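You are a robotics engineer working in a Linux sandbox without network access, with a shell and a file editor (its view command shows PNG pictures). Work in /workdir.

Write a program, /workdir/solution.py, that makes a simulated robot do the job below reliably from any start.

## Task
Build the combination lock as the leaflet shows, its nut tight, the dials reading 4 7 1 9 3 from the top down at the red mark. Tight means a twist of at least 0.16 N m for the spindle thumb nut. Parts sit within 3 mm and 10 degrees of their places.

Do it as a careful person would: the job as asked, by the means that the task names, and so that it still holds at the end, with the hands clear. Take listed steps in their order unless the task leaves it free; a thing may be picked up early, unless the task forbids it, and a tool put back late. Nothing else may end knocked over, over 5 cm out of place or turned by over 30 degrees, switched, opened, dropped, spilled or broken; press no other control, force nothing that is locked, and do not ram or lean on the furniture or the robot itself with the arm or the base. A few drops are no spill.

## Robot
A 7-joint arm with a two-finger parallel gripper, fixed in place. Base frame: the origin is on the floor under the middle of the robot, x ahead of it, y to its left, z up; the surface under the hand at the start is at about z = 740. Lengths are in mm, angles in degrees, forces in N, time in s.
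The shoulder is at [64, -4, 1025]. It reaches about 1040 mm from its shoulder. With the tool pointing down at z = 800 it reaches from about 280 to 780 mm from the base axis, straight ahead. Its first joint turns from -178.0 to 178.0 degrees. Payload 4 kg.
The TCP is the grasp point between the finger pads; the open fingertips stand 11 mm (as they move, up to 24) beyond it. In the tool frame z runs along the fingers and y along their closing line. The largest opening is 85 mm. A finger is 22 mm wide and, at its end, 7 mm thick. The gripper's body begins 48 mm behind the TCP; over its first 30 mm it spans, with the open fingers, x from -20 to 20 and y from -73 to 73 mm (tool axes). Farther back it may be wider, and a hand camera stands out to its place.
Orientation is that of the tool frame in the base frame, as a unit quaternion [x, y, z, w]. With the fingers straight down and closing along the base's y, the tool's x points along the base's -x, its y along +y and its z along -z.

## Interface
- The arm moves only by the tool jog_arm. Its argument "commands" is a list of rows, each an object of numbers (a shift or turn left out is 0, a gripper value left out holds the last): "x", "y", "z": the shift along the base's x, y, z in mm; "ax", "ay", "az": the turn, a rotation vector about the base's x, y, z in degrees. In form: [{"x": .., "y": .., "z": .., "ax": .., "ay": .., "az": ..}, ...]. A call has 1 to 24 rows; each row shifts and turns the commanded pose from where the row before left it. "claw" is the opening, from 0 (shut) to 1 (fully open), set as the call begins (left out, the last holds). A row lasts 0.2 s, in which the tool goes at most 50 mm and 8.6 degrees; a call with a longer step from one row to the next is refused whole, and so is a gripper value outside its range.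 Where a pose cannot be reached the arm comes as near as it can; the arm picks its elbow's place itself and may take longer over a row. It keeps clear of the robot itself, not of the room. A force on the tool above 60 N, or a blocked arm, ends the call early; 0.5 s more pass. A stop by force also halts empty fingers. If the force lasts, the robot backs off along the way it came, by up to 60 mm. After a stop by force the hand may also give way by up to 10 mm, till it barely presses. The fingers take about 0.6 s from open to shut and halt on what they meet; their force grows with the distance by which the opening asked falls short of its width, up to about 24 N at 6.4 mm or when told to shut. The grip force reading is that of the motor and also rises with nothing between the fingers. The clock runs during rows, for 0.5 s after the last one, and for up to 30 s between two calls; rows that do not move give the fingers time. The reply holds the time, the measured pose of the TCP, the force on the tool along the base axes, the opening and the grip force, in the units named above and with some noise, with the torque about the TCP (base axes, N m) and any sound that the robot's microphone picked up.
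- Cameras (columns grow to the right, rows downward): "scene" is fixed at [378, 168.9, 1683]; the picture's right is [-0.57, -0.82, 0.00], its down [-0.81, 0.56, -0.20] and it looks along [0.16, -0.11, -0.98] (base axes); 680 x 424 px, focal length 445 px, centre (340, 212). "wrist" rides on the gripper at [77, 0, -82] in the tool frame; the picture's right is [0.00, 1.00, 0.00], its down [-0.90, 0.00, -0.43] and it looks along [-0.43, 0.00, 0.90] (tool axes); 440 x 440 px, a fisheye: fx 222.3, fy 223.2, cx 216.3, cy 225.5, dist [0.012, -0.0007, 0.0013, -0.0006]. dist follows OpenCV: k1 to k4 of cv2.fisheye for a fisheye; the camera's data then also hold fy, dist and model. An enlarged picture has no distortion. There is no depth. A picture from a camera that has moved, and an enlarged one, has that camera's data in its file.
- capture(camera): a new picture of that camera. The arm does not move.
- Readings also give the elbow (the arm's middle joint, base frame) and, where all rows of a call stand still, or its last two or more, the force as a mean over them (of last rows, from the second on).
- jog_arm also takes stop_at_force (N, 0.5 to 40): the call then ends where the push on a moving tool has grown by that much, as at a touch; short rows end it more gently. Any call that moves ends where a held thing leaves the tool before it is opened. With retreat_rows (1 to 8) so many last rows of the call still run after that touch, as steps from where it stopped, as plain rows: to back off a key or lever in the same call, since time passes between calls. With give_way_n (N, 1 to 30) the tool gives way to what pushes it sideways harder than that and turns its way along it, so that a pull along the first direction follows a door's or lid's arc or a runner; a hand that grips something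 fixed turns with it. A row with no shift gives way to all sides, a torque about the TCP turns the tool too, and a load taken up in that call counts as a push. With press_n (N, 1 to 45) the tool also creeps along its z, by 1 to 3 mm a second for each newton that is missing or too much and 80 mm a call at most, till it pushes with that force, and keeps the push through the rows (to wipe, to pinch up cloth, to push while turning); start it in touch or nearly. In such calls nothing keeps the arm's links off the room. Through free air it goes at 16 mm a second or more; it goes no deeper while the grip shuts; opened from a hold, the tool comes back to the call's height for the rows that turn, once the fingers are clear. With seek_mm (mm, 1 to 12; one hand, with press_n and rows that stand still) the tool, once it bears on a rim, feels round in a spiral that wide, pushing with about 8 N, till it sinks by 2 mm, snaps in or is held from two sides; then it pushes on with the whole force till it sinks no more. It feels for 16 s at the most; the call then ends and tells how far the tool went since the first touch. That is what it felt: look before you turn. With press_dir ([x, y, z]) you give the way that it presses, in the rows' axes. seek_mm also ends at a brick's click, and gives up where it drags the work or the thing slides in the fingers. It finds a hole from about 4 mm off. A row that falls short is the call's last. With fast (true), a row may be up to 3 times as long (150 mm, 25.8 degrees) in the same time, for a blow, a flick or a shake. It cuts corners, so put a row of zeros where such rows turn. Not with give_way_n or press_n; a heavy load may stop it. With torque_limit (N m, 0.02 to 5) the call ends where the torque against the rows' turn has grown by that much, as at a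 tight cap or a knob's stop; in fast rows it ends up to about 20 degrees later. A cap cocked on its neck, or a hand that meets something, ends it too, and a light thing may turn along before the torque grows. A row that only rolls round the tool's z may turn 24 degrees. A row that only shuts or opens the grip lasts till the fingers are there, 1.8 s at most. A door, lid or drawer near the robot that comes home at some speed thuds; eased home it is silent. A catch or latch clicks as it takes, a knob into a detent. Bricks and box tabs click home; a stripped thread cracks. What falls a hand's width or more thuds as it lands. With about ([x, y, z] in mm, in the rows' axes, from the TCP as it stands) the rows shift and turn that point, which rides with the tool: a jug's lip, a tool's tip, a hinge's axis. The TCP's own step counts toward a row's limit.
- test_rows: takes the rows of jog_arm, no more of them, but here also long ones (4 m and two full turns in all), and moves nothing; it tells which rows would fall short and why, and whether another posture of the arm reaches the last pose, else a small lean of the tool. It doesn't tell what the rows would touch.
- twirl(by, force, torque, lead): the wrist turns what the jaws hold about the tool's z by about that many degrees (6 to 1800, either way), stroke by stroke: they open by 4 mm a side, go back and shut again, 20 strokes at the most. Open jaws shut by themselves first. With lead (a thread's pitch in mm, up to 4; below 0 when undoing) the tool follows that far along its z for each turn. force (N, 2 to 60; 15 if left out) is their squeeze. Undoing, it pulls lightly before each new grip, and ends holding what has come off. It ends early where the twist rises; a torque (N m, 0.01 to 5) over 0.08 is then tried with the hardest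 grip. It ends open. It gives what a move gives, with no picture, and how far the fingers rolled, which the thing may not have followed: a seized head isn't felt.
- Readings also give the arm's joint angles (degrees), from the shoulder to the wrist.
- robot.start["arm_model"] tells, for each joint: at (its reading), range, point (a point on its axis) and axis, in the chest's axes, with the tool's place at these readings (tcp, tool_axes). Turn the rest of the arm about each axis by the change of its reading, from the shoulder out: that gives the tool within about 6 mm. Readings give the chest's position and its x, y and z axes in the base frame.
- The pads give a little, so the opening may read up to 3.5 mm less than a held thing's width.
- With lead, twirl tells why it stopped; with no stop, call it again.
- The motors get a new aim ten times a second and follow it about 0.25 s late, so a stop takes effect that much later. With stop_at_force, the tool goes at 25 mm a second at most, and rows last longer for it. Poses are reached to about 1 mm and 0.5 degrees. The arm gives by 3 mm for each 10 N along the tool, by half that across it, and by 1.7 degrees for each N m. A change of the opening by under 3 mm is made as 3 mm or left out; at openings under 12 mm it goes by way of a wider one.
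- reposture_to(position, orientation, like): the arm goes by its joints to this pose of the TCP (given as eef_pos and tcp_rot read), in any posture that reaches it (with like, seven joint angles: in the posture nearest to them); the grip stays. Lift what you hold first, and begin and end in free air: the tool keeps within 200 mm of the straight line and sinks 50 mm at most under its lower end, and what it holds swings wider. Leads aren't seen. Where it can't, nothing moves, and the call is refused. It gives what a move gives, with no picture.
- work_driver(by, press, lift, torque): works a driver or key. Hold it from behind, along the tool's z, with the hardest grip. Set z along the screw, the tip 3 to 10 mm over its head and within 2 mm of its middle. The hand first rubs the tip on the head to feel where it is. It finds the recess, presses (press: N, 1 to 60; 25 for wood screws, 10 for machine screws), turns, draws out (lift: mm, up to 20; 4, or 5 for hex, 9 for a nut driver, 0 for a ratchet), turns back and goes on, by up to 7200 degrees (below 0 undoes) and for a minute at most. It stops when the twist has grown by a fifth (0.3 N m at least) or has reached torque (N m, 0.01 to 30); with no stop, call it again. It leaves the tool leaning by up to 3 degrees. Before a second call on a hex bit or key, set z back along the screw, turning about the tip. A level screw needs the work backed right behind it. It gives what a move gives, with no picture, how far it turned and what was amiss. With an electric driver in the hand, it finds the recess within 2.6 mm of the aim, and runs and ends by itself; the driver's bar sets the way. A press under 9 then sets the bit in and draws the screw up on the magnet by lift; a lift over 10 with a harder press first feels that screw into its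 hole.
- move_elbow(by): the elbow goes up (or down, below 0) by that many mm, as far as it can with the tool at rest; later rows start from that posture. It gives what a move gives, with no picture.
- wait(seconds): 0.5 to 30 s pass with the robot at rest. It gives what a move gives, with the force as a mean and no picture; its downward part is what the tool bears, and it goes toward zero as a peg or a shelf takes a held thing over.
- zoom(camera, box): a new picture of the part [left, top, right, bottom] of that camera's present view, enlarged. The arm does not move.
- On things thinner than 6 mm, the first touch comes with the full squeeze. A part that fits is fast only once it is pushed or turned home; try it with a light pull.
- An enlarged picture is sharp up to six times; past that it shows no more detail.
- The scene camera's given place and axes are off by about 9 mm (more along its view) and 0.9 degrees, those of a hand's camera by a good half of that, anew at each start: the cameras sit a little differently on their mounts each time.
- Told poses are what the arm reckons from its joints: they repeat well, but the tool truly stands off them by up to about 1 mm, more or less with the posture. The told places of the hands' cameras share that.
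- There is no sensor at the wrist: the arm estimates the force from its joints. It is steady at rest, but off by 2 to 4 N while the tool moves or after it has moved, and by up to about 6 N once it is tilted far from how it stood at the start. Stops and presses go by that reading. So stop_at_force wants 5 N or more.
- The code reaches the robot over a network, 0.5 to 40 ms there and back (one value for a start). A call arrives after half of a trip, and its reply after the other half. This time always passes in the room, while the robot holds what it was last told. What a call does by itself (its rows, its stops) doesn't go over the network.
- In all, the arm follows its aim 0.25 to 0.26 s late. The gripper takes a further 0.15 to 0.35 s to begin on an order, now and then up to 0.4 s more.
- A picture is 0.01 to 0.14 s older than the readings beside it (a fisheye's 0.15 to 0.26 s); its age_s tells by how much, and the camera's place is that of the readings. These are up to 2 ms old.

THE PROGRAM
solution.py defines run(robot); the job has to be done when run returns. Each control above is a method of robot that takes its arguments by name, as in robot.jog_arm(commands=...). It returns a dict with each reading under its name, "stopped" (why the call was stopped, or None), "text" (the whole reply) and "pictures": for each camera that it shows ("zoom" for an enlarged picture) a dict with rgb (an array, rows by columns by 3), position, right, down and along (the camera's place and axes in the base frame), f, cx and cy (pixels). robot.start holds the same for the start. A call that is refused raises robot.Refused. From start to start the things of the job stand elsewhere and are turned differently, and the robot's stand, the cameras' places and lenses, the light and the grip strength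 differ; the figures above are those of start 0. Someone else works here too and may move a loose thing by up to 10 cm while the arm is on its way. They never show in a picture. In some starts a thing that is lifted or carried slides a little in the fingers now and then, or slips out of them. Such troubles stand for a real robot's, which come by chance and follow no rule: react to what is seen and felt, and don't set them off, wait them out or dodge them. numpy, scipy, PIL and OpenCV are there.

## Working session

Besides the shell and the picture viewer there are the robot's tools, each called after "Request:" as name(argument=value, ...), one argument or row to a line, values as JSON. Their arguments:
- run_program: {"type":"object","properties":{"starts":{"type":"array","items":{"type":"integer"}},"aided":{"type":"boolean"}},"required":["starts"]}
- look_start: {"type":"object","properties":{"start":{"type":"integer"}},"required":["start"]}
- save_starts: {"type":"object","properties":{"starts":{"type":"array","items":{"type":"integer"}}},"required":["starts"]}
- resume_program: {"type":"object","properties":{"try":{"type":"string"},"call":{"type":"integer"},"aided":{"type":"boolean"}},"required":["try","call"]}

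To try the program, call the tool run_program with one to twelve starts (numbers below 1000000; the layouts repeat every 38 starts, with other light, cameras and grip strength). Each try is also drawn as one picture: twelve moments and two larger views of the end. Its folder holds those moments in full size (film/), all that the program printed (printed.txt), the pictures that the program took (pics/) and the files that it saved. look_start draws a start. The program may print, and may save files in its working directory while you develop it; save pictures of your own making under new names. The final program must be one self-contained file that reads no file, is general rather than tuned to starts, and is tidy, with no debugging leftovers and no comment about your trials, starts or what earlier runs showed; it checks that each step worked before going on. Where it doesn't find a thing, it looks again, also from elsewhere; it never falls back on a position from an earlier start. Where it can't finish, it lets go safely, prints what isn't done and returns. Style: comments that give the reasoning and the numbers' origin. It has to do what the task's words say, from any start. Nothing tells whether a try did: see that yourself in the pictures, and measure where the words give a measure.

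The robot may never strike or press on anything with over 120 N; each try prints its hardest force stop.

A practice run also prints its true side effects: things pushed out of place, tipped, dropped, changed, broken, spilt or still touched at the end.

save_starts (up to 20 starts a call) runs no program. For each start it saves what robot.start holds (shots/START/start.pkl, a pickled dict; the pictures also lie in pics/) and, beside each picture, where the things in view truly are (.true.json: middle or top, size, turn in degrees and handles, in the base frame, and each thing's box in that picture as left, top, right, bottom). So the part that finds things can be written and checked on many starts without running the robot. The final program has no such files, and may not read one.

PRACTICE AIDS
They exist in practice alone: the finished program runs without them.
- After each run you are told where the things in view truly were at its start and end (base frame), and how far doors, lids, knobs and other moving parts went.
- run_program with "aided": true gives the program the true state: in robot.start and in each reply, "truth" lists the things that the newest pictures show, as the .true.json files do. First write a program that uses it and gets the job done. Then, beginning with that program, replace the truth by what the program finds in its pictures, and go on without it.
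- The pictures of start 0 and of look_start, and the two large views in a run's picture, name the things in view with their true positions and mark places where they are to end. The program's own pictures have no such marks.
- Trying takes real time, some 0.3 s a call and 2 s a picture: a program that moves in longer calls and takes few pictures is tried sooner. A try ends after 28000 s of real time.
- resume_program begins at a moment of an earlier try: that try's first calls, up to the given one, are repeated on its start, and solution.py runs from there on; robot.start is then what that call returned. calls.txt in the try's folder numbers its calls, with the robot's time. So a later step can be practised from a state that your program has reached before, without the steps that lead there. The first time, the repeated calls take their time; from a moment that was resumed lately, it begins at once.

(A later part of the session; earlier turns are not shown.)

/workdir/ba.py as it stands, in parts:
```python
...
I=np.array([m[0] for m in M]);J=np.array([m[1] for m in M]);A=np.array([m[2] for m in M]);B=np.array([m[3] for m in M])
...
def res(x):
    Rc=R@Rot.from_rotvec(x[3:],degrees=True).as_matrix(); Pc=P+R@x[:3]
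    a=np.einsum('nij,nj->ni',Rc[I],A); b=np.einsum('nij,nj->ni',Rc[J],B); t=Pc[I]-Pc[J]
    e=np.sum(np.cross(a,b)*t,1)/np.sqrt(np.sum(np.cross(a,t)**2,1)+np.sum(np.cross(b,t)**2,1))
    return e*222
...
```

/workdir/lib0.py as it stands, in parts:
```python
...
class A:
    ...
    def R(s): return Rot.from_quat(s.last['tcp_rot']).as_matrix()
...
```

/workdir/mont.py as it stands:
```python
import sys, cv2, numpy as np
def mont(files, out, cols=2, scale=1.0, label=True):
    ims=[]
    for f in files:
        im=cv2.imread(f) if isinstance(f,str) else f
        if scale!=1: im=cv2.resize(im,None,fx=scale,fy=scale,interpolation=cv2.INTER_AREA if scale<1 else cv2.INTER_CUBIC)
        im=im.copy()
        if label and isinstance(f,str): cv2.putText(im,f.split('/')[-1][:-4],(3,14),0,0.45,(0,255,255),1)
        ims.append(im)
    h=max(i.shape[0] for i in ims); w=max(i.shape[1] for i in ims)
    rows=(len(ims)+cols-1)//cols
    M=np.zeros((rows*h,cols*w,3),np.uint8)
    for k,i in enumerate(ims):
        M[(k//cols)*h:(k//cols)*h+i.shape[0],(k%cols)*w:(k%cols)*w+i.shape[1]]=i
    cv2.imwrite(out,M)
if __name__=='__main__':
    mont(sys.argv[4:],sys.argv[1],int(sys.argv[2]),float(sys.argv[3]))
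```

```bash
cd /workdir; cat >> ba.py <<'EOF'
r=abs(res(x)); k=r<1.5; I,J,A,B=I[k],J[k],A[k],B[k]
P0=P.copy()
for name,PP in (('cam',P0),('tcp',np.array([d['p']+d['R']@[76.85,0,-81.5] for d in D]))):
    P=PP; x=least_squares(res,x,loss='cauchy',f_scale=.3).x; print(name,k.sum(),x,np.median(abs(res(x))))
EOF
python3 ba.py | tail -2
```

```text
cam 2390 [-1.464  0.082  2.382  0.239  0.133 -0.185] 0.23288414222008672
tcp 2390 [-1.48   0.02   2.601  0.262  0.144 -0.197] 0.24244019497346642
```

```bash
cd /workdir; cat > vis0.py <<'EOF'
import numpy as np, cv2, pickle
from scipy.spatial.transform import Rotation as Rot
from scipy.optimize import least_squares
np.set_printoptions(suppress=True,precision=2,linewidth=170)
def rv(v): return Rot.from_rotvec(v,degrees=True).as_matrix()
class View:
    def __init__(s,pic):
        s.rgb=pic['rgb']; s.p=np.array(pic['position'],float); s.R=Rot.from_matrix(np.c_[pic['right'],pic['down'],pic['along']]).as_matrix()
        s.f=pic['f']; s.c=np.array([pic['cx'],pic['cy']])
        L=cv2.GaussianBlur(np.log(s.rgb.astype(np.float32)+20),(0,0),1.0)
        s.gx=cv2.Sobel(L,cv2.CV_32F,1,0)/8; s.gy=cv2.Sobel(L,cv2.CV_32F,0,1)/8
    def px(s,V): return V[...,:2]/V[...,2:]*s.f+s.c
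def samp(im,uv): return cv2.remap(im,uv[...,0].astype(np.float32)-.5,uv[...,1].astype(np.float32)-.5,cv2.INTER_LINEAR,borderMode=cv2.BORDER_CONSTANT)
def edges(v,V,T,reach):
    uv=v.px(V); t=v.px(V+.05*T)-uv; t/=np.linalg.norm(t,axis=1)[:,None]+1e-9; n=t[:,::-1]*[1,-1]
    s=np.arange(-reach-1,reach+1.01,.5); g=uv[:,None]+s[None,:,None]*n[:,None]
    gx,gy=samp(v.gx,g),samp(v.gy,g)
    a=np.linalg.norm(gx*n[:,None,:1]+gy*n[:,None,1:],axis=2); b=np.linalg.norm(gx*t[:,None,:1]+gy*t[:,None,1:],axis=2)
    pk=(a[:,1:-1]>=a[:,:-2])&(a[:,1:-1]>a[:,2:])&(b[:,1:-1]<.5*a[:,1:-1])
    sc=pk*np.sqrt(a[:,1:-1])*np.exp(-.5*(s[1:-1]/reach)**2*2)
    k=sc.argmax(1)+1; i=np.arange(len(k)); l,m,r=a[i,k-1],a[i,k],a[i,k+1]
    off=s[k]+.25*(l-r)/np.minimum(l-2*m+r,-1e-9)
    w=(sc.max(1)>0)*m/(m+.03)
    return uv+np.clip(off,-reach-1,reach+1)[:,None]*n,n,w
def circle(r,z,n,a0=0,a1=360):
    a=np.radians(a0+(a1-a0)*(np.arange(n)+.5)/n); c,s=np.cos(a),np.sin(a)
    return np.c_[r*c,r*s,np.full(n,z),-s,c,0*a]
def line(a,b,n):
    a,b=np.array(a,float),np.array(b,float); t=(np.arange(n)+.5)[:,None]/n
    return np.c_[a+t*(b-a),np.tile((b-a)/np.linalg.norm(b-a),(n,1))]
def sides(eye,r,z0,z1,n):
    az=np.arctan2(eye[1],eye[0]); h=np.arccos(min(1,r/np.hypot(*eye[:2])))
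    return np.vstack([line([r*np.cos(a),r*np.sin(a),z0],[r*np.cos(a),r*np.sin(a),z1],n) for a in (az-h,az+h)])
def near(eye,r,z,n):
    az=np.degrees(np.arctan2(eye[1],eye[0])); h=np.degrees(np.arccos(min(1,r/np.hypot(*eye[:2]))))
    return circle(r,z,n,az-h,az+h)
def hidden(P,eye,r,z0,z1):
    d=eye-P[:,:3]; t=-(P[:,:2]*d[:,:2]).sum(1)/(d[:,:2]**2).sum(1)
    t=np.clip(t,np.maximum((z0-P[:,2])/d[:,2],0),(z1-P[:,2])/d[:,2])
    return np.linalg.norm(P[:,:2]+t[:,None]*d[:,:2],axis=1)<r
def fit(views,model,x,reaches,prior=None):
    """model(x,i)->(points,tangents in camera frame, mask)"""
    for reach in reaches:
        E=[]
        for i,v in enumerate(views):
            V,T,m=model(x,i); q,n,w=edges(v,V,T,reach); E.append((q,n,w*m))
        def res(y):
            r=[((v.px(model(y,i)[0])-E[i][0])*E[i][1]).sum(1)*E[i][2] for i,v in enumerate(views)]
            return np.concatenate(r+([prior(y)] if prior else []))
        x=least_squares(res,x,loss='cauchy',f_scale=reach/6,max_nfev=8).x
    r=res(x); w=np.concatenate([e[2] for e in E]); return x,np.median(abs(r[:len(w)][w>.3]/w[w>.3]))
def draw(v,V,m,s=1):
    im=cv2.resize(cv2.cvtColor(v.rgb,cv2.COLOR_RGB2BGR),None,fx=s,fy=s,interpolation=cv2.INTER_CUBIC)
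    for u in v.px(V)[m>0]: cv2.circle(im,(int(u[0]*s),int(u[1]*s)),1,(255,0,255),-1)
    return im
EOF
cat > m1.py <<'EOF'
from vis0 import *
from mont import mont
D=[d for d in pickle.load(open('d5.pkl','rb')) if d['tag']=='sp']
views=[View(d['pic']) for d in D]
names='rb zb zk bx by rs rt'.split()
def shape(eye,d):
    rb,zb,zk,bx,by,rs,rt=d
    A=np.vstack([circle(rb,zb,48),near(eye,rb,zk,20),sides(eye,rb,zk,zb,4)]+[line(a,b,14) for a,b in (((-bx,-by,zk),(bx,-by,zk)),((-bx,by,zk),(bx,by,zk)),((-bx,-by,zk),(-bx,by,zk)),((bx,-by,zk),(bx,by,zk)))])
    B=np.vstack([sides(eye,rs,zb+5,-14,14),circle(rt,0,24)])
    return np.vstack([A,B]),np.r_[~hidden(A,eye,8,zb,0),np.ones(len(B))]
def model(x,i):
    v=views[i]; Rc=v.R@rv(x[3:6]); pc=v.p+v.R@x[:3]; Ro=rv([0,0,x[9]]); po=x[6:9]
    S,m=shape(Ro.T@(pc-po),x[10:]); M=Rc.T@Ro
    return S[:,:3]@M.T+Rc.T@(po-pc),S[:,3:]@M.T,m
x=np.r_[-1.46,.08,2.4,.24,.13,-.18,610,120,872,180, 17,-77,-95,45,55,6,3]
ims=[draw(views[i],model(x,i)[0],model(x,i)[2]) for i in (1,3,7)]
x,e=fit(views,model,x,[20,20,12,12,8,5,3,2]); print(x[:10],dict(zip(names,x[10:].round(2))),e)
ims+=[draw(views[i],model(x,i)[0],model(x,i)[2]) for i in (1,3,7)]
mont(ims,'/tmp/a.png',3)
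pickle.dump(x,open('x5.pkl','wb'))
V0=views
for i in range(len(V0)):
    def m2(y,_): z=x.copy(); z[6:10]=y; return model(z,i)
    y,e=fit([V0[i]],m2,x[6:10],[6,3,2,2]); print(i,y-x[6:10],round(e,2),D[i]['pic']['position']-D[i]['p']-D[i]['R']@[76.85,0,-81.5])
EOF
time python3 m1.py
```

```text
[ -2.3    0.05   4.78   0.13   0.35  -0.37 609.12 118.95 871.31 180.21] {'rb': np.float64(16.63), 'zb': np.float64(-74.66), 'zk': np.float64(-95.93), 'bx': np.float64(43.98), 'by': np.float64(53.85), 'rs': np.float64(5.9), 'rt': np.float64(2.97)} 0.5177728135156526
0 [ 0.14 -0.09  0.11  0.06] 0.26 [-0.55 -0.61  0.  ]
1 [-0.15 -0.02  0.05  0.14] 0.31 [-0.44 -0.46  0.14]
2 [-0.06  0.03 -0.29  0.29] 0.28 [-0.56 -0.65  0.18]
3 [0.37 0.65 1.05 0.15] 0.46 [-0.66 -0.1   0.06]
4 [-0.09  0.07  0.36  0.03] 0.25 [-0.96 -0.4   0.17]
5 [ 0.01 -0.07 -0.41  0.09] 0.3 [-0.71 -0.4   0.04]
6 [-0.16  0.07 -0.1   0.03] 0.32 [-0.7  -0.62  0.08]
7 [0.02 0.05 0.16 0.  ] 0.37 [-0.73 -0.44  0.21]
8 [ 0.04 -0.09 -0.53 -0.48] 0.4 [-0.3  -0.67 -0.04]
9 [ 0.14 -0.09  0.15 -0.1 ] 0.36 [-0.61 -0.85  0.15]
10 [-0.5   0.62 -1.17  0.09] 0.45 [-0.43 -0.8  -0.07]
11 [-0.03 -0.12  0.66  0.01] 0.25 [-0.6  -0.43  0.01]
12 [-0.06  0.15 -0.04 -0.06] 0.27 [-0.54 -0.48  0.17]
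13 [ 0.4   0.04 -0.09 -0.48] 0.39 [-0.34 -0.48  0.  ]
real	0m5.834s
user	0m9.532s
sys	0m0.092s
```

View /tmp/a.png

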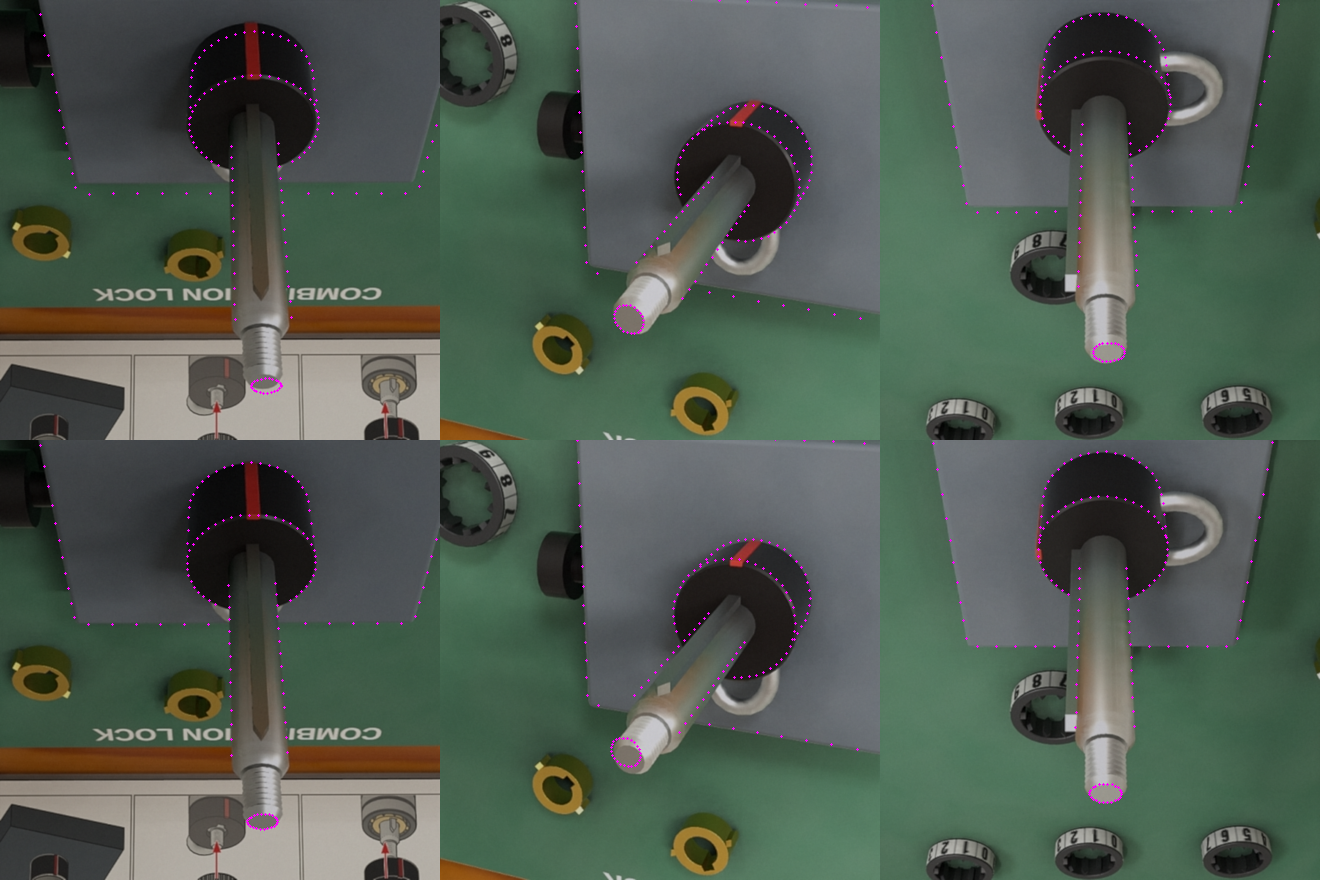

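```bash
cd /workdir; cat > m2.py <<'EOF'
from vis0 import *
from mont import mont
DD=pickle.load(open('d5.pkl','rb'))
def mk(d):
    v=View(d['pic']); v.p=d['p']+d['R']@[76.85,0,-81.5]; return v
D=[d for d in DD if d['tag']=='sp']
views=[mk(d) for d in D]
print('rot diff',np.array([Rot.from_matrix(v.R.T@d['R']@np.array([[0,-.90276,-.43014],[1,0,0],[0,-.43014,.90276]])).as_rotvec(degrees=True) for v,d in zip(views,D)]).std(0))
exec(open('m1.py').read().split("names=")[1].split("x=np.r_")[0].join(["names=",""]))
x=pickle.load(open('x5.pkl','rb'))
x,e=fit(views,model,x,[8,5,3,2,2]); print(x[:10],dict(zip(names,x[10:].round(2).tolist())),e)
mount=x[:6]; SP=x[6:9]; pickle.dump(x,open('x5b.pkl','wb'))
def cam(v): return v.R@rv(mount[3:]),v.p+v.R@mount[:3]
def keyway(ri,rk,w,z):
    x0=np.sqrt(ri**2-w*w); a=np.degrees(np.arcsin(w/ri))
    return np.vstack([circle(ri,z,30,a+3,357-a),line([x0+.3,w,z],[rk-.3,w,z],3),line([x0+.3,-w,z],[rk-.3,-w,z],3),line([rk,-w+.3,z],[rk,w-.3,z],4)])
shapes={
 'core':(lambda e,d:np.vstack([circle(d[0],d[1]/2,48),near(e,d[0],-d[1]/2,20),sides(e,d[0],-d[1]/2,d[1]/2,3),keyway(d[2],d[3],d[4],d[1]/2)]),[10.5,10,6.4,8.9,2.2],[546,293,756,-26-90]),
 'dial':(lambda e,d:np.vstack([circle(d[0],d[1]/2,48),near(e,d[3],-d[4],20),near(e,d[3],d[4],20),sides(e,d[3],-4,4,3),circle(d[2],d[1]/2,48)]),[15.8,10,12.9,16,4.2],[416,40,745,0]),
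 'col':(lambda e,d:np.vstack([circle(d[0],d[1]/2,48),near(e,d[0],-d[1]/2,20),sides(e,d[0],-d[1]/2,d[1]/2,3),keyway(d[2],d[3],d[4],d[1]/2)]),[17,14,6.4,8.9,2.2],[512.5,197.5,758,45]),
 'nut':(lambda e,d:np.vstack([circle(d[0],d[1]/2,48),sides(e,d[3],-5,5,3),circle(d[2],d[1]/2,30)]),[13,13,5,14],[375,157,746.5,0])}
ims=[]
for tag,(sh,d0,p0) in shapes.items():
    vs=[mk(d) for d in DD if d['tag']==tag]
    def model(x,i):
        Rc,pc=cam(vs[i]); Ro=rv([0,0,x[3]]); po=x[:3]
        S=sh(Ro.T@(pc-po),x[4:]); M=Rc.T@Ro
        return S[:,:3]@M.T+Rc.T@(po-pc),S[:,3:]@M.T,np.ones(len(S))
    x0=np.r_[p0,d0].astype(float); x0[:3]+=SP-[610,120,871.6]
    x=x0
    for w,rs in ((30,[14,10,8,6]),(1,[5,4,3,3])):
        x,e=fit(vs,model,x,rs,prior=lambda y:np.r_[(y[4:]-x0[4:])*w,(y[3]-x0[3])*.01])
    print(tag,x,e)
    ims+=[draw(vs[i],model(x,i)[0],model(x,i)[2]) for i in (1,2)]
mont(ims,'/tmp/a.png',4)
# spindle side view with scale
v=views[7]; Rc,pc=cam(v); im=draw(v,np.zeros((0,3)),np.zeros(0),3)
for z in range(0,-26,-2):
    for xx in (-8.5,-6,-4,4,6):
        u=v.px(Rc.T@(SP+[xx,0,z]-pc))*3; cv2.circle(im,(int(u[0]),int(u[1])),2,(0,0,255) if z%10==0 else (255,255,0),-1)
v=views[1]; Rc,pc=cam(v); im2=draw(v,np.zeros((0,3)),np.zeros(0),3)
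for z in range(0,-26,-2):
    for xx,yy in ((0,-6),(0,6),(0,4),(0,-4))+(((-8.5,-1.7),(-8.5,1.7)) if z<-12 else ()):
        u=v.px(Rc.T@(SP+[xx,yy,z]-pc))*3; cv2.circle(im2,(int(u[0]),int(u[1])),2,(0,0,255) if z%10==0 else (255,255,0),-1)
cv2.imwrite('/tmp/b.png',cv2.resize(np.hstack([im[700:1250,520:860],im2[700:1250,620:960]]),None,fx=1.5,fy=1.5))
EOF
time python3 m2.py
```

```text
rot diff [0.06 0.08 0.05]
[ -2.68  -0.7   -0.34  -0.     0.47  -0.67 609.65 119.8  871.77 180.53] {'rb': 17.19, 'zb': -76.7, 'zk': -98.46, 'bx': 45.33, 'by': 55.52, 'rs': 6.09, 'rt': 3.05} 0.46351211897798655
core [ 545.89  292.46  755.78 -115.54   10.81   10.14    6.61    8.87    2.32] 0.6532219224415379
dial [415.23  39.37 745.23  10.05  17.45   8.79  13.39  17.56   4.53] 0.8290860052570631
col [511.96 196.64 757.7   44.97  17.35  14.23   6.53   8.79   2.24] 0.908446434000657
nut [374.88 156.15 746.47  -3.06  13.46  13.     4.17  14.39] 1.0365745401743376
real	0m6.534s
user	0m9.120s
sys	0m0.176s
```

View /tmp/a.png

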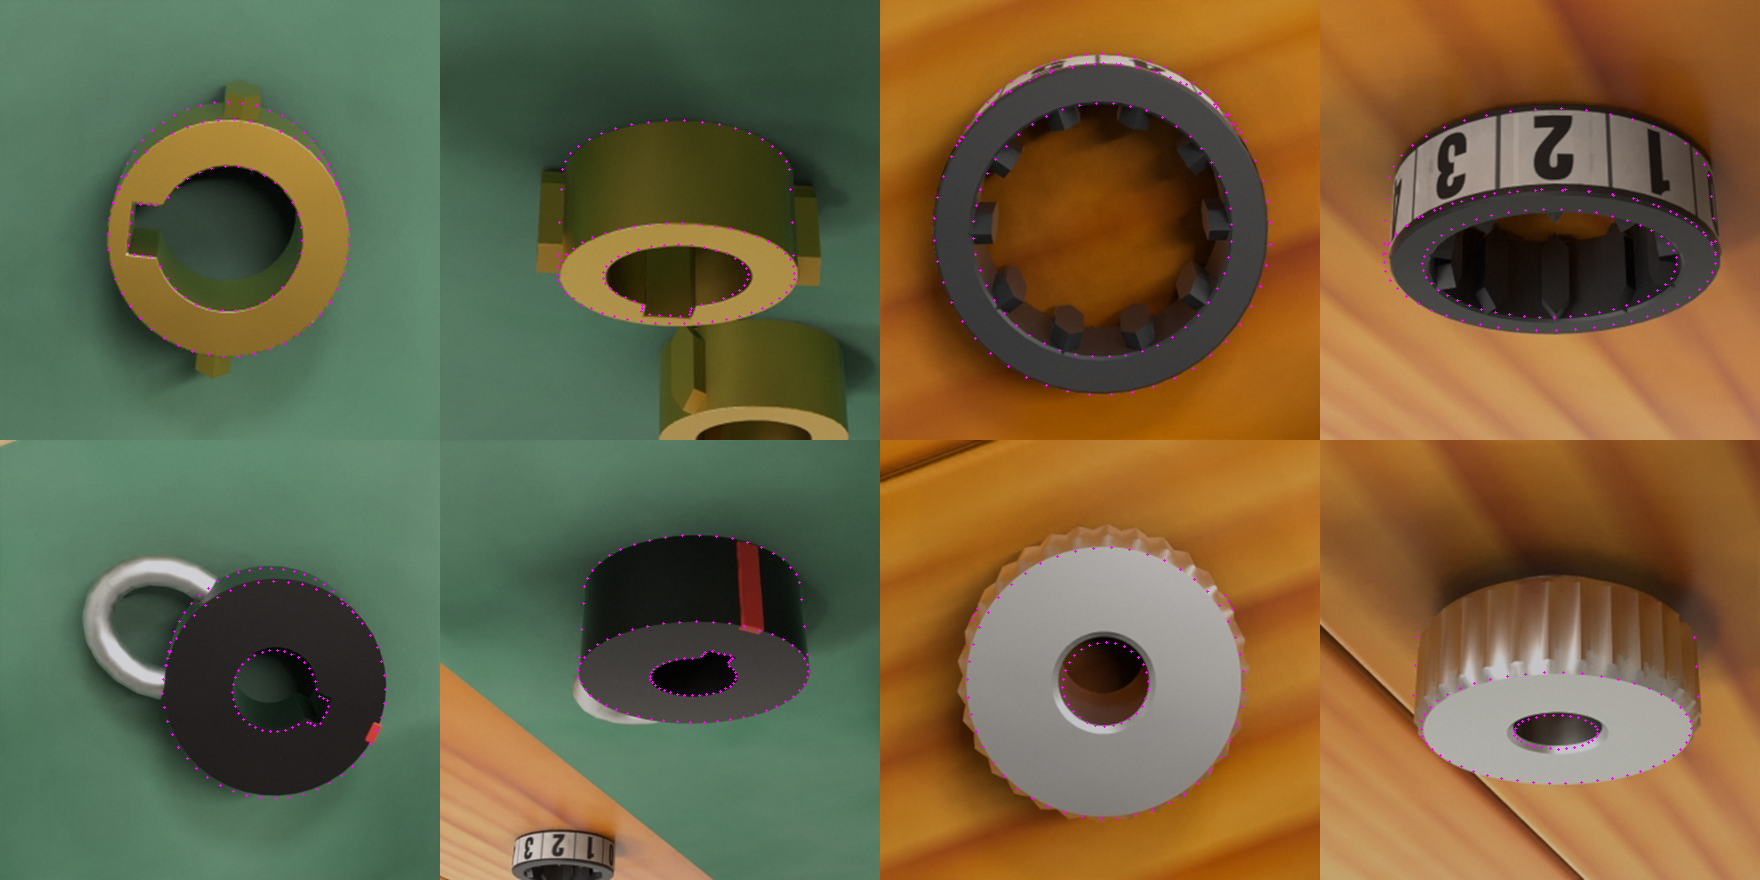

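View /tmp/b.png

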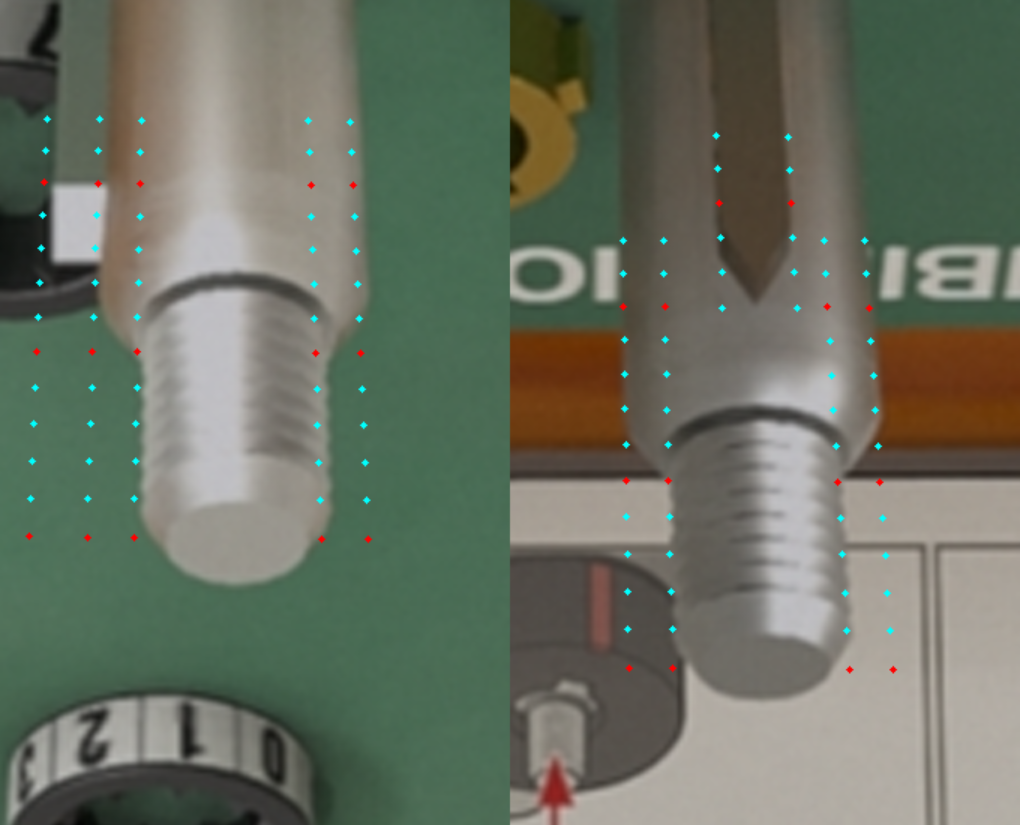

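```bash
cd /workdir; cat > m3.py <<'EOF'
from vis0 import *
from mont import mont
DD=pickle.load(open('d5.pkl','rb'))
def mk(d):
    v=View(d['pic']); v.p=d['p']+d['R']@[76.85,0,-81.5]; return v
D=[d for d in DD if d['tag']=='sp']
views=[mk(d) for d in D]
exec(open('m1.py').read().split("names=")[1].split("x=np.r_")[0].join(["names=",""]))
x=pickle.load(open('x5b.pkl','rb')); x[2]=2.2; x[10:]*=.988
x,e=fit(views,model,x,[5,3,3,2,2,2],prior=lambda y:np.r_[(y[2]-2.2)*30]); print(x[:10],dict(zip(names,x[10:].round(2).tolist())),e)
mount=x[:6]; SP=x[6:9]
def cam(v): return v.R@rv(mount[3:]),v.p+v.R@mount[:3]
def keyway(ri,rk,w,z):
    x0=np.sqrt(ri**2-w*w); a=np.degrees(np.arcsin(w/ri))
    return np.vstack([circle(ri,z,30,a+3,357-a),line([x0+.3,w,z],[rk-.3,w,z],3),line([x0+.3,-w,z],[rk-.3,-w,z],3),line([rk,-w+.3,z],[rk,w-.3,z],4)])
def far(e,r,z,n):
    az=np.degrees(np.arctan2(e[1],e[0])); return circle(r,z,n,az+80,az+280)
shapes={
 'core':(lambda e,d:np.vstack([circle(d[0],d[1]/2,48),near(e,d[0],-d[1]/2,20),sides(e,d[0],-d[1]/2,d[1]/2,3),keyway(d[2],d[3],d[4],d[1]/2)]),[10.6,10,6.5,8.7,2.25],[545.89,292.46,755.78,-115.54]),
 'dial':(lambda e,d:np.vstack([far(e,d[0],d[1]/2,30),near(e,d[0],-d[3],20),near(e,d[0],d[3],20),sides(e,d[0],-4,4,3),circle(d[2],d[1]/2,48)]),[17,10,13.2,4.2],[415.23,39.37,745.23,0]),
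 'col':(lambda e,d:np.vstack([circle(d[0],d[1]/2,48),near(e,d[0],-d[1]/2,20),sides(e,d[0],-d[1]/2,d[1]/2,3),keyway(d[2],d[3],d[4],d[1]/2)]),[17,14,6.5,8.7,2.25],[511.96,196.64,757.7,44.97]),
 'nut':(lambda e,d:np.vstack([circle(d[0],6.5,48),sides(e,d[2],-5,5,3),far(e,d[1],6.5,20)]),[13.2,4.9,14],[374.88,156.15,746.47,0])}
ims=[]
for tag,(sh,d0,p0) in shapes.items():
    vs=[mk(d) for d in DD if d['tag']==tag]; n=len(vs)
    def model(x,i):
        Rc,pc=cam(vs[i]); Ro=rv([0,0,x[3]]); po=x[:3]+vs[i].R[:,:2]@x[4+2*i:6+2*i]
        S=sh(Ro.T@(pc-po),x[4+2*n:]); M=Rc.T@Ro
        return S[:,:3]@M.T+Rc.T@(po-pc),S[:,3:]@M.T,np.ones(len(S))
    x0=np.r_[p0,np.zeros(2*n),d0].astype(float)
    x=x0
    for w,rs in ((30,[6,4]),(.5,[3,2,2,2])):
        x,e=fit(vs,model,x,rs,prior=lambda y:np.r_[(y[4+2*n:]-x0[4+2*n:])*w,(y[3]-x0[3])*.01,y[4:4+2*n]])
    print(tag,x[:4],x[4+2*n:],round(e,2),abs(x[4:4+2*n]).max())
    if tag=='dial':
        for i in range(n):
            Rc,pc=cam(vs[i]); po=x[:3]+vs[i].R[:,:2]@x[4+2*i:6+2*i]
            az=np.degrees(np.arctan2(*(pc-po)[1::-1]))
            a,z=np.meshgrid(np.radians(az+np.arange(-80,80,.25)),np.arange(6,-6,-.075))
            P=np.stack([17*np.cos(a),17*np.sin(a),z],-1)+po
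            im=cv2.cvtColor(samp(vs[i].rgb,vs[i].px((P-pc)@Rc)),cv2.COLOR_RGB2BGR); cv2.putText(im,'%.1f'%az,(320,12),0,.5,(0,255,255)); ims.append(im)
mont(ims,'/tmp/a.png',2)
EOF
time python3 m3.py
```

```text
[ -2.66  -0.69   0.2    0.     0.47  -0.67 609.65 119.77 871.64 180.53] {'rb': 17.13, 'zb': -76.48, 'zk': -98.18, 'bx': 45.2, 'by': 55.35, 'rs': 6.08, 'rt': 3.04} 0.4595625814259798
core [ 546.06  293.08  755.23 -115.61] [10.81 10.07  6.61  8.86  2.32] 0.29 0.822223043547429
dial [415.38  39.2  745.08  -0.38] [17.32  9.27 13.27  4.52] 0.34 0.39061793730408817
col [512.05 196.65 756.77  45.64] [17.38 14.25  6.55  8.85  2.25] 0.24 0.88952215157347
nut [375.06 155.74 746.02  -0.19] [13.45  5.07 14.41] 0.2 0.6532965186223454
real	0m9.615s
user	0m17.630s
sys	0m0.293s
```

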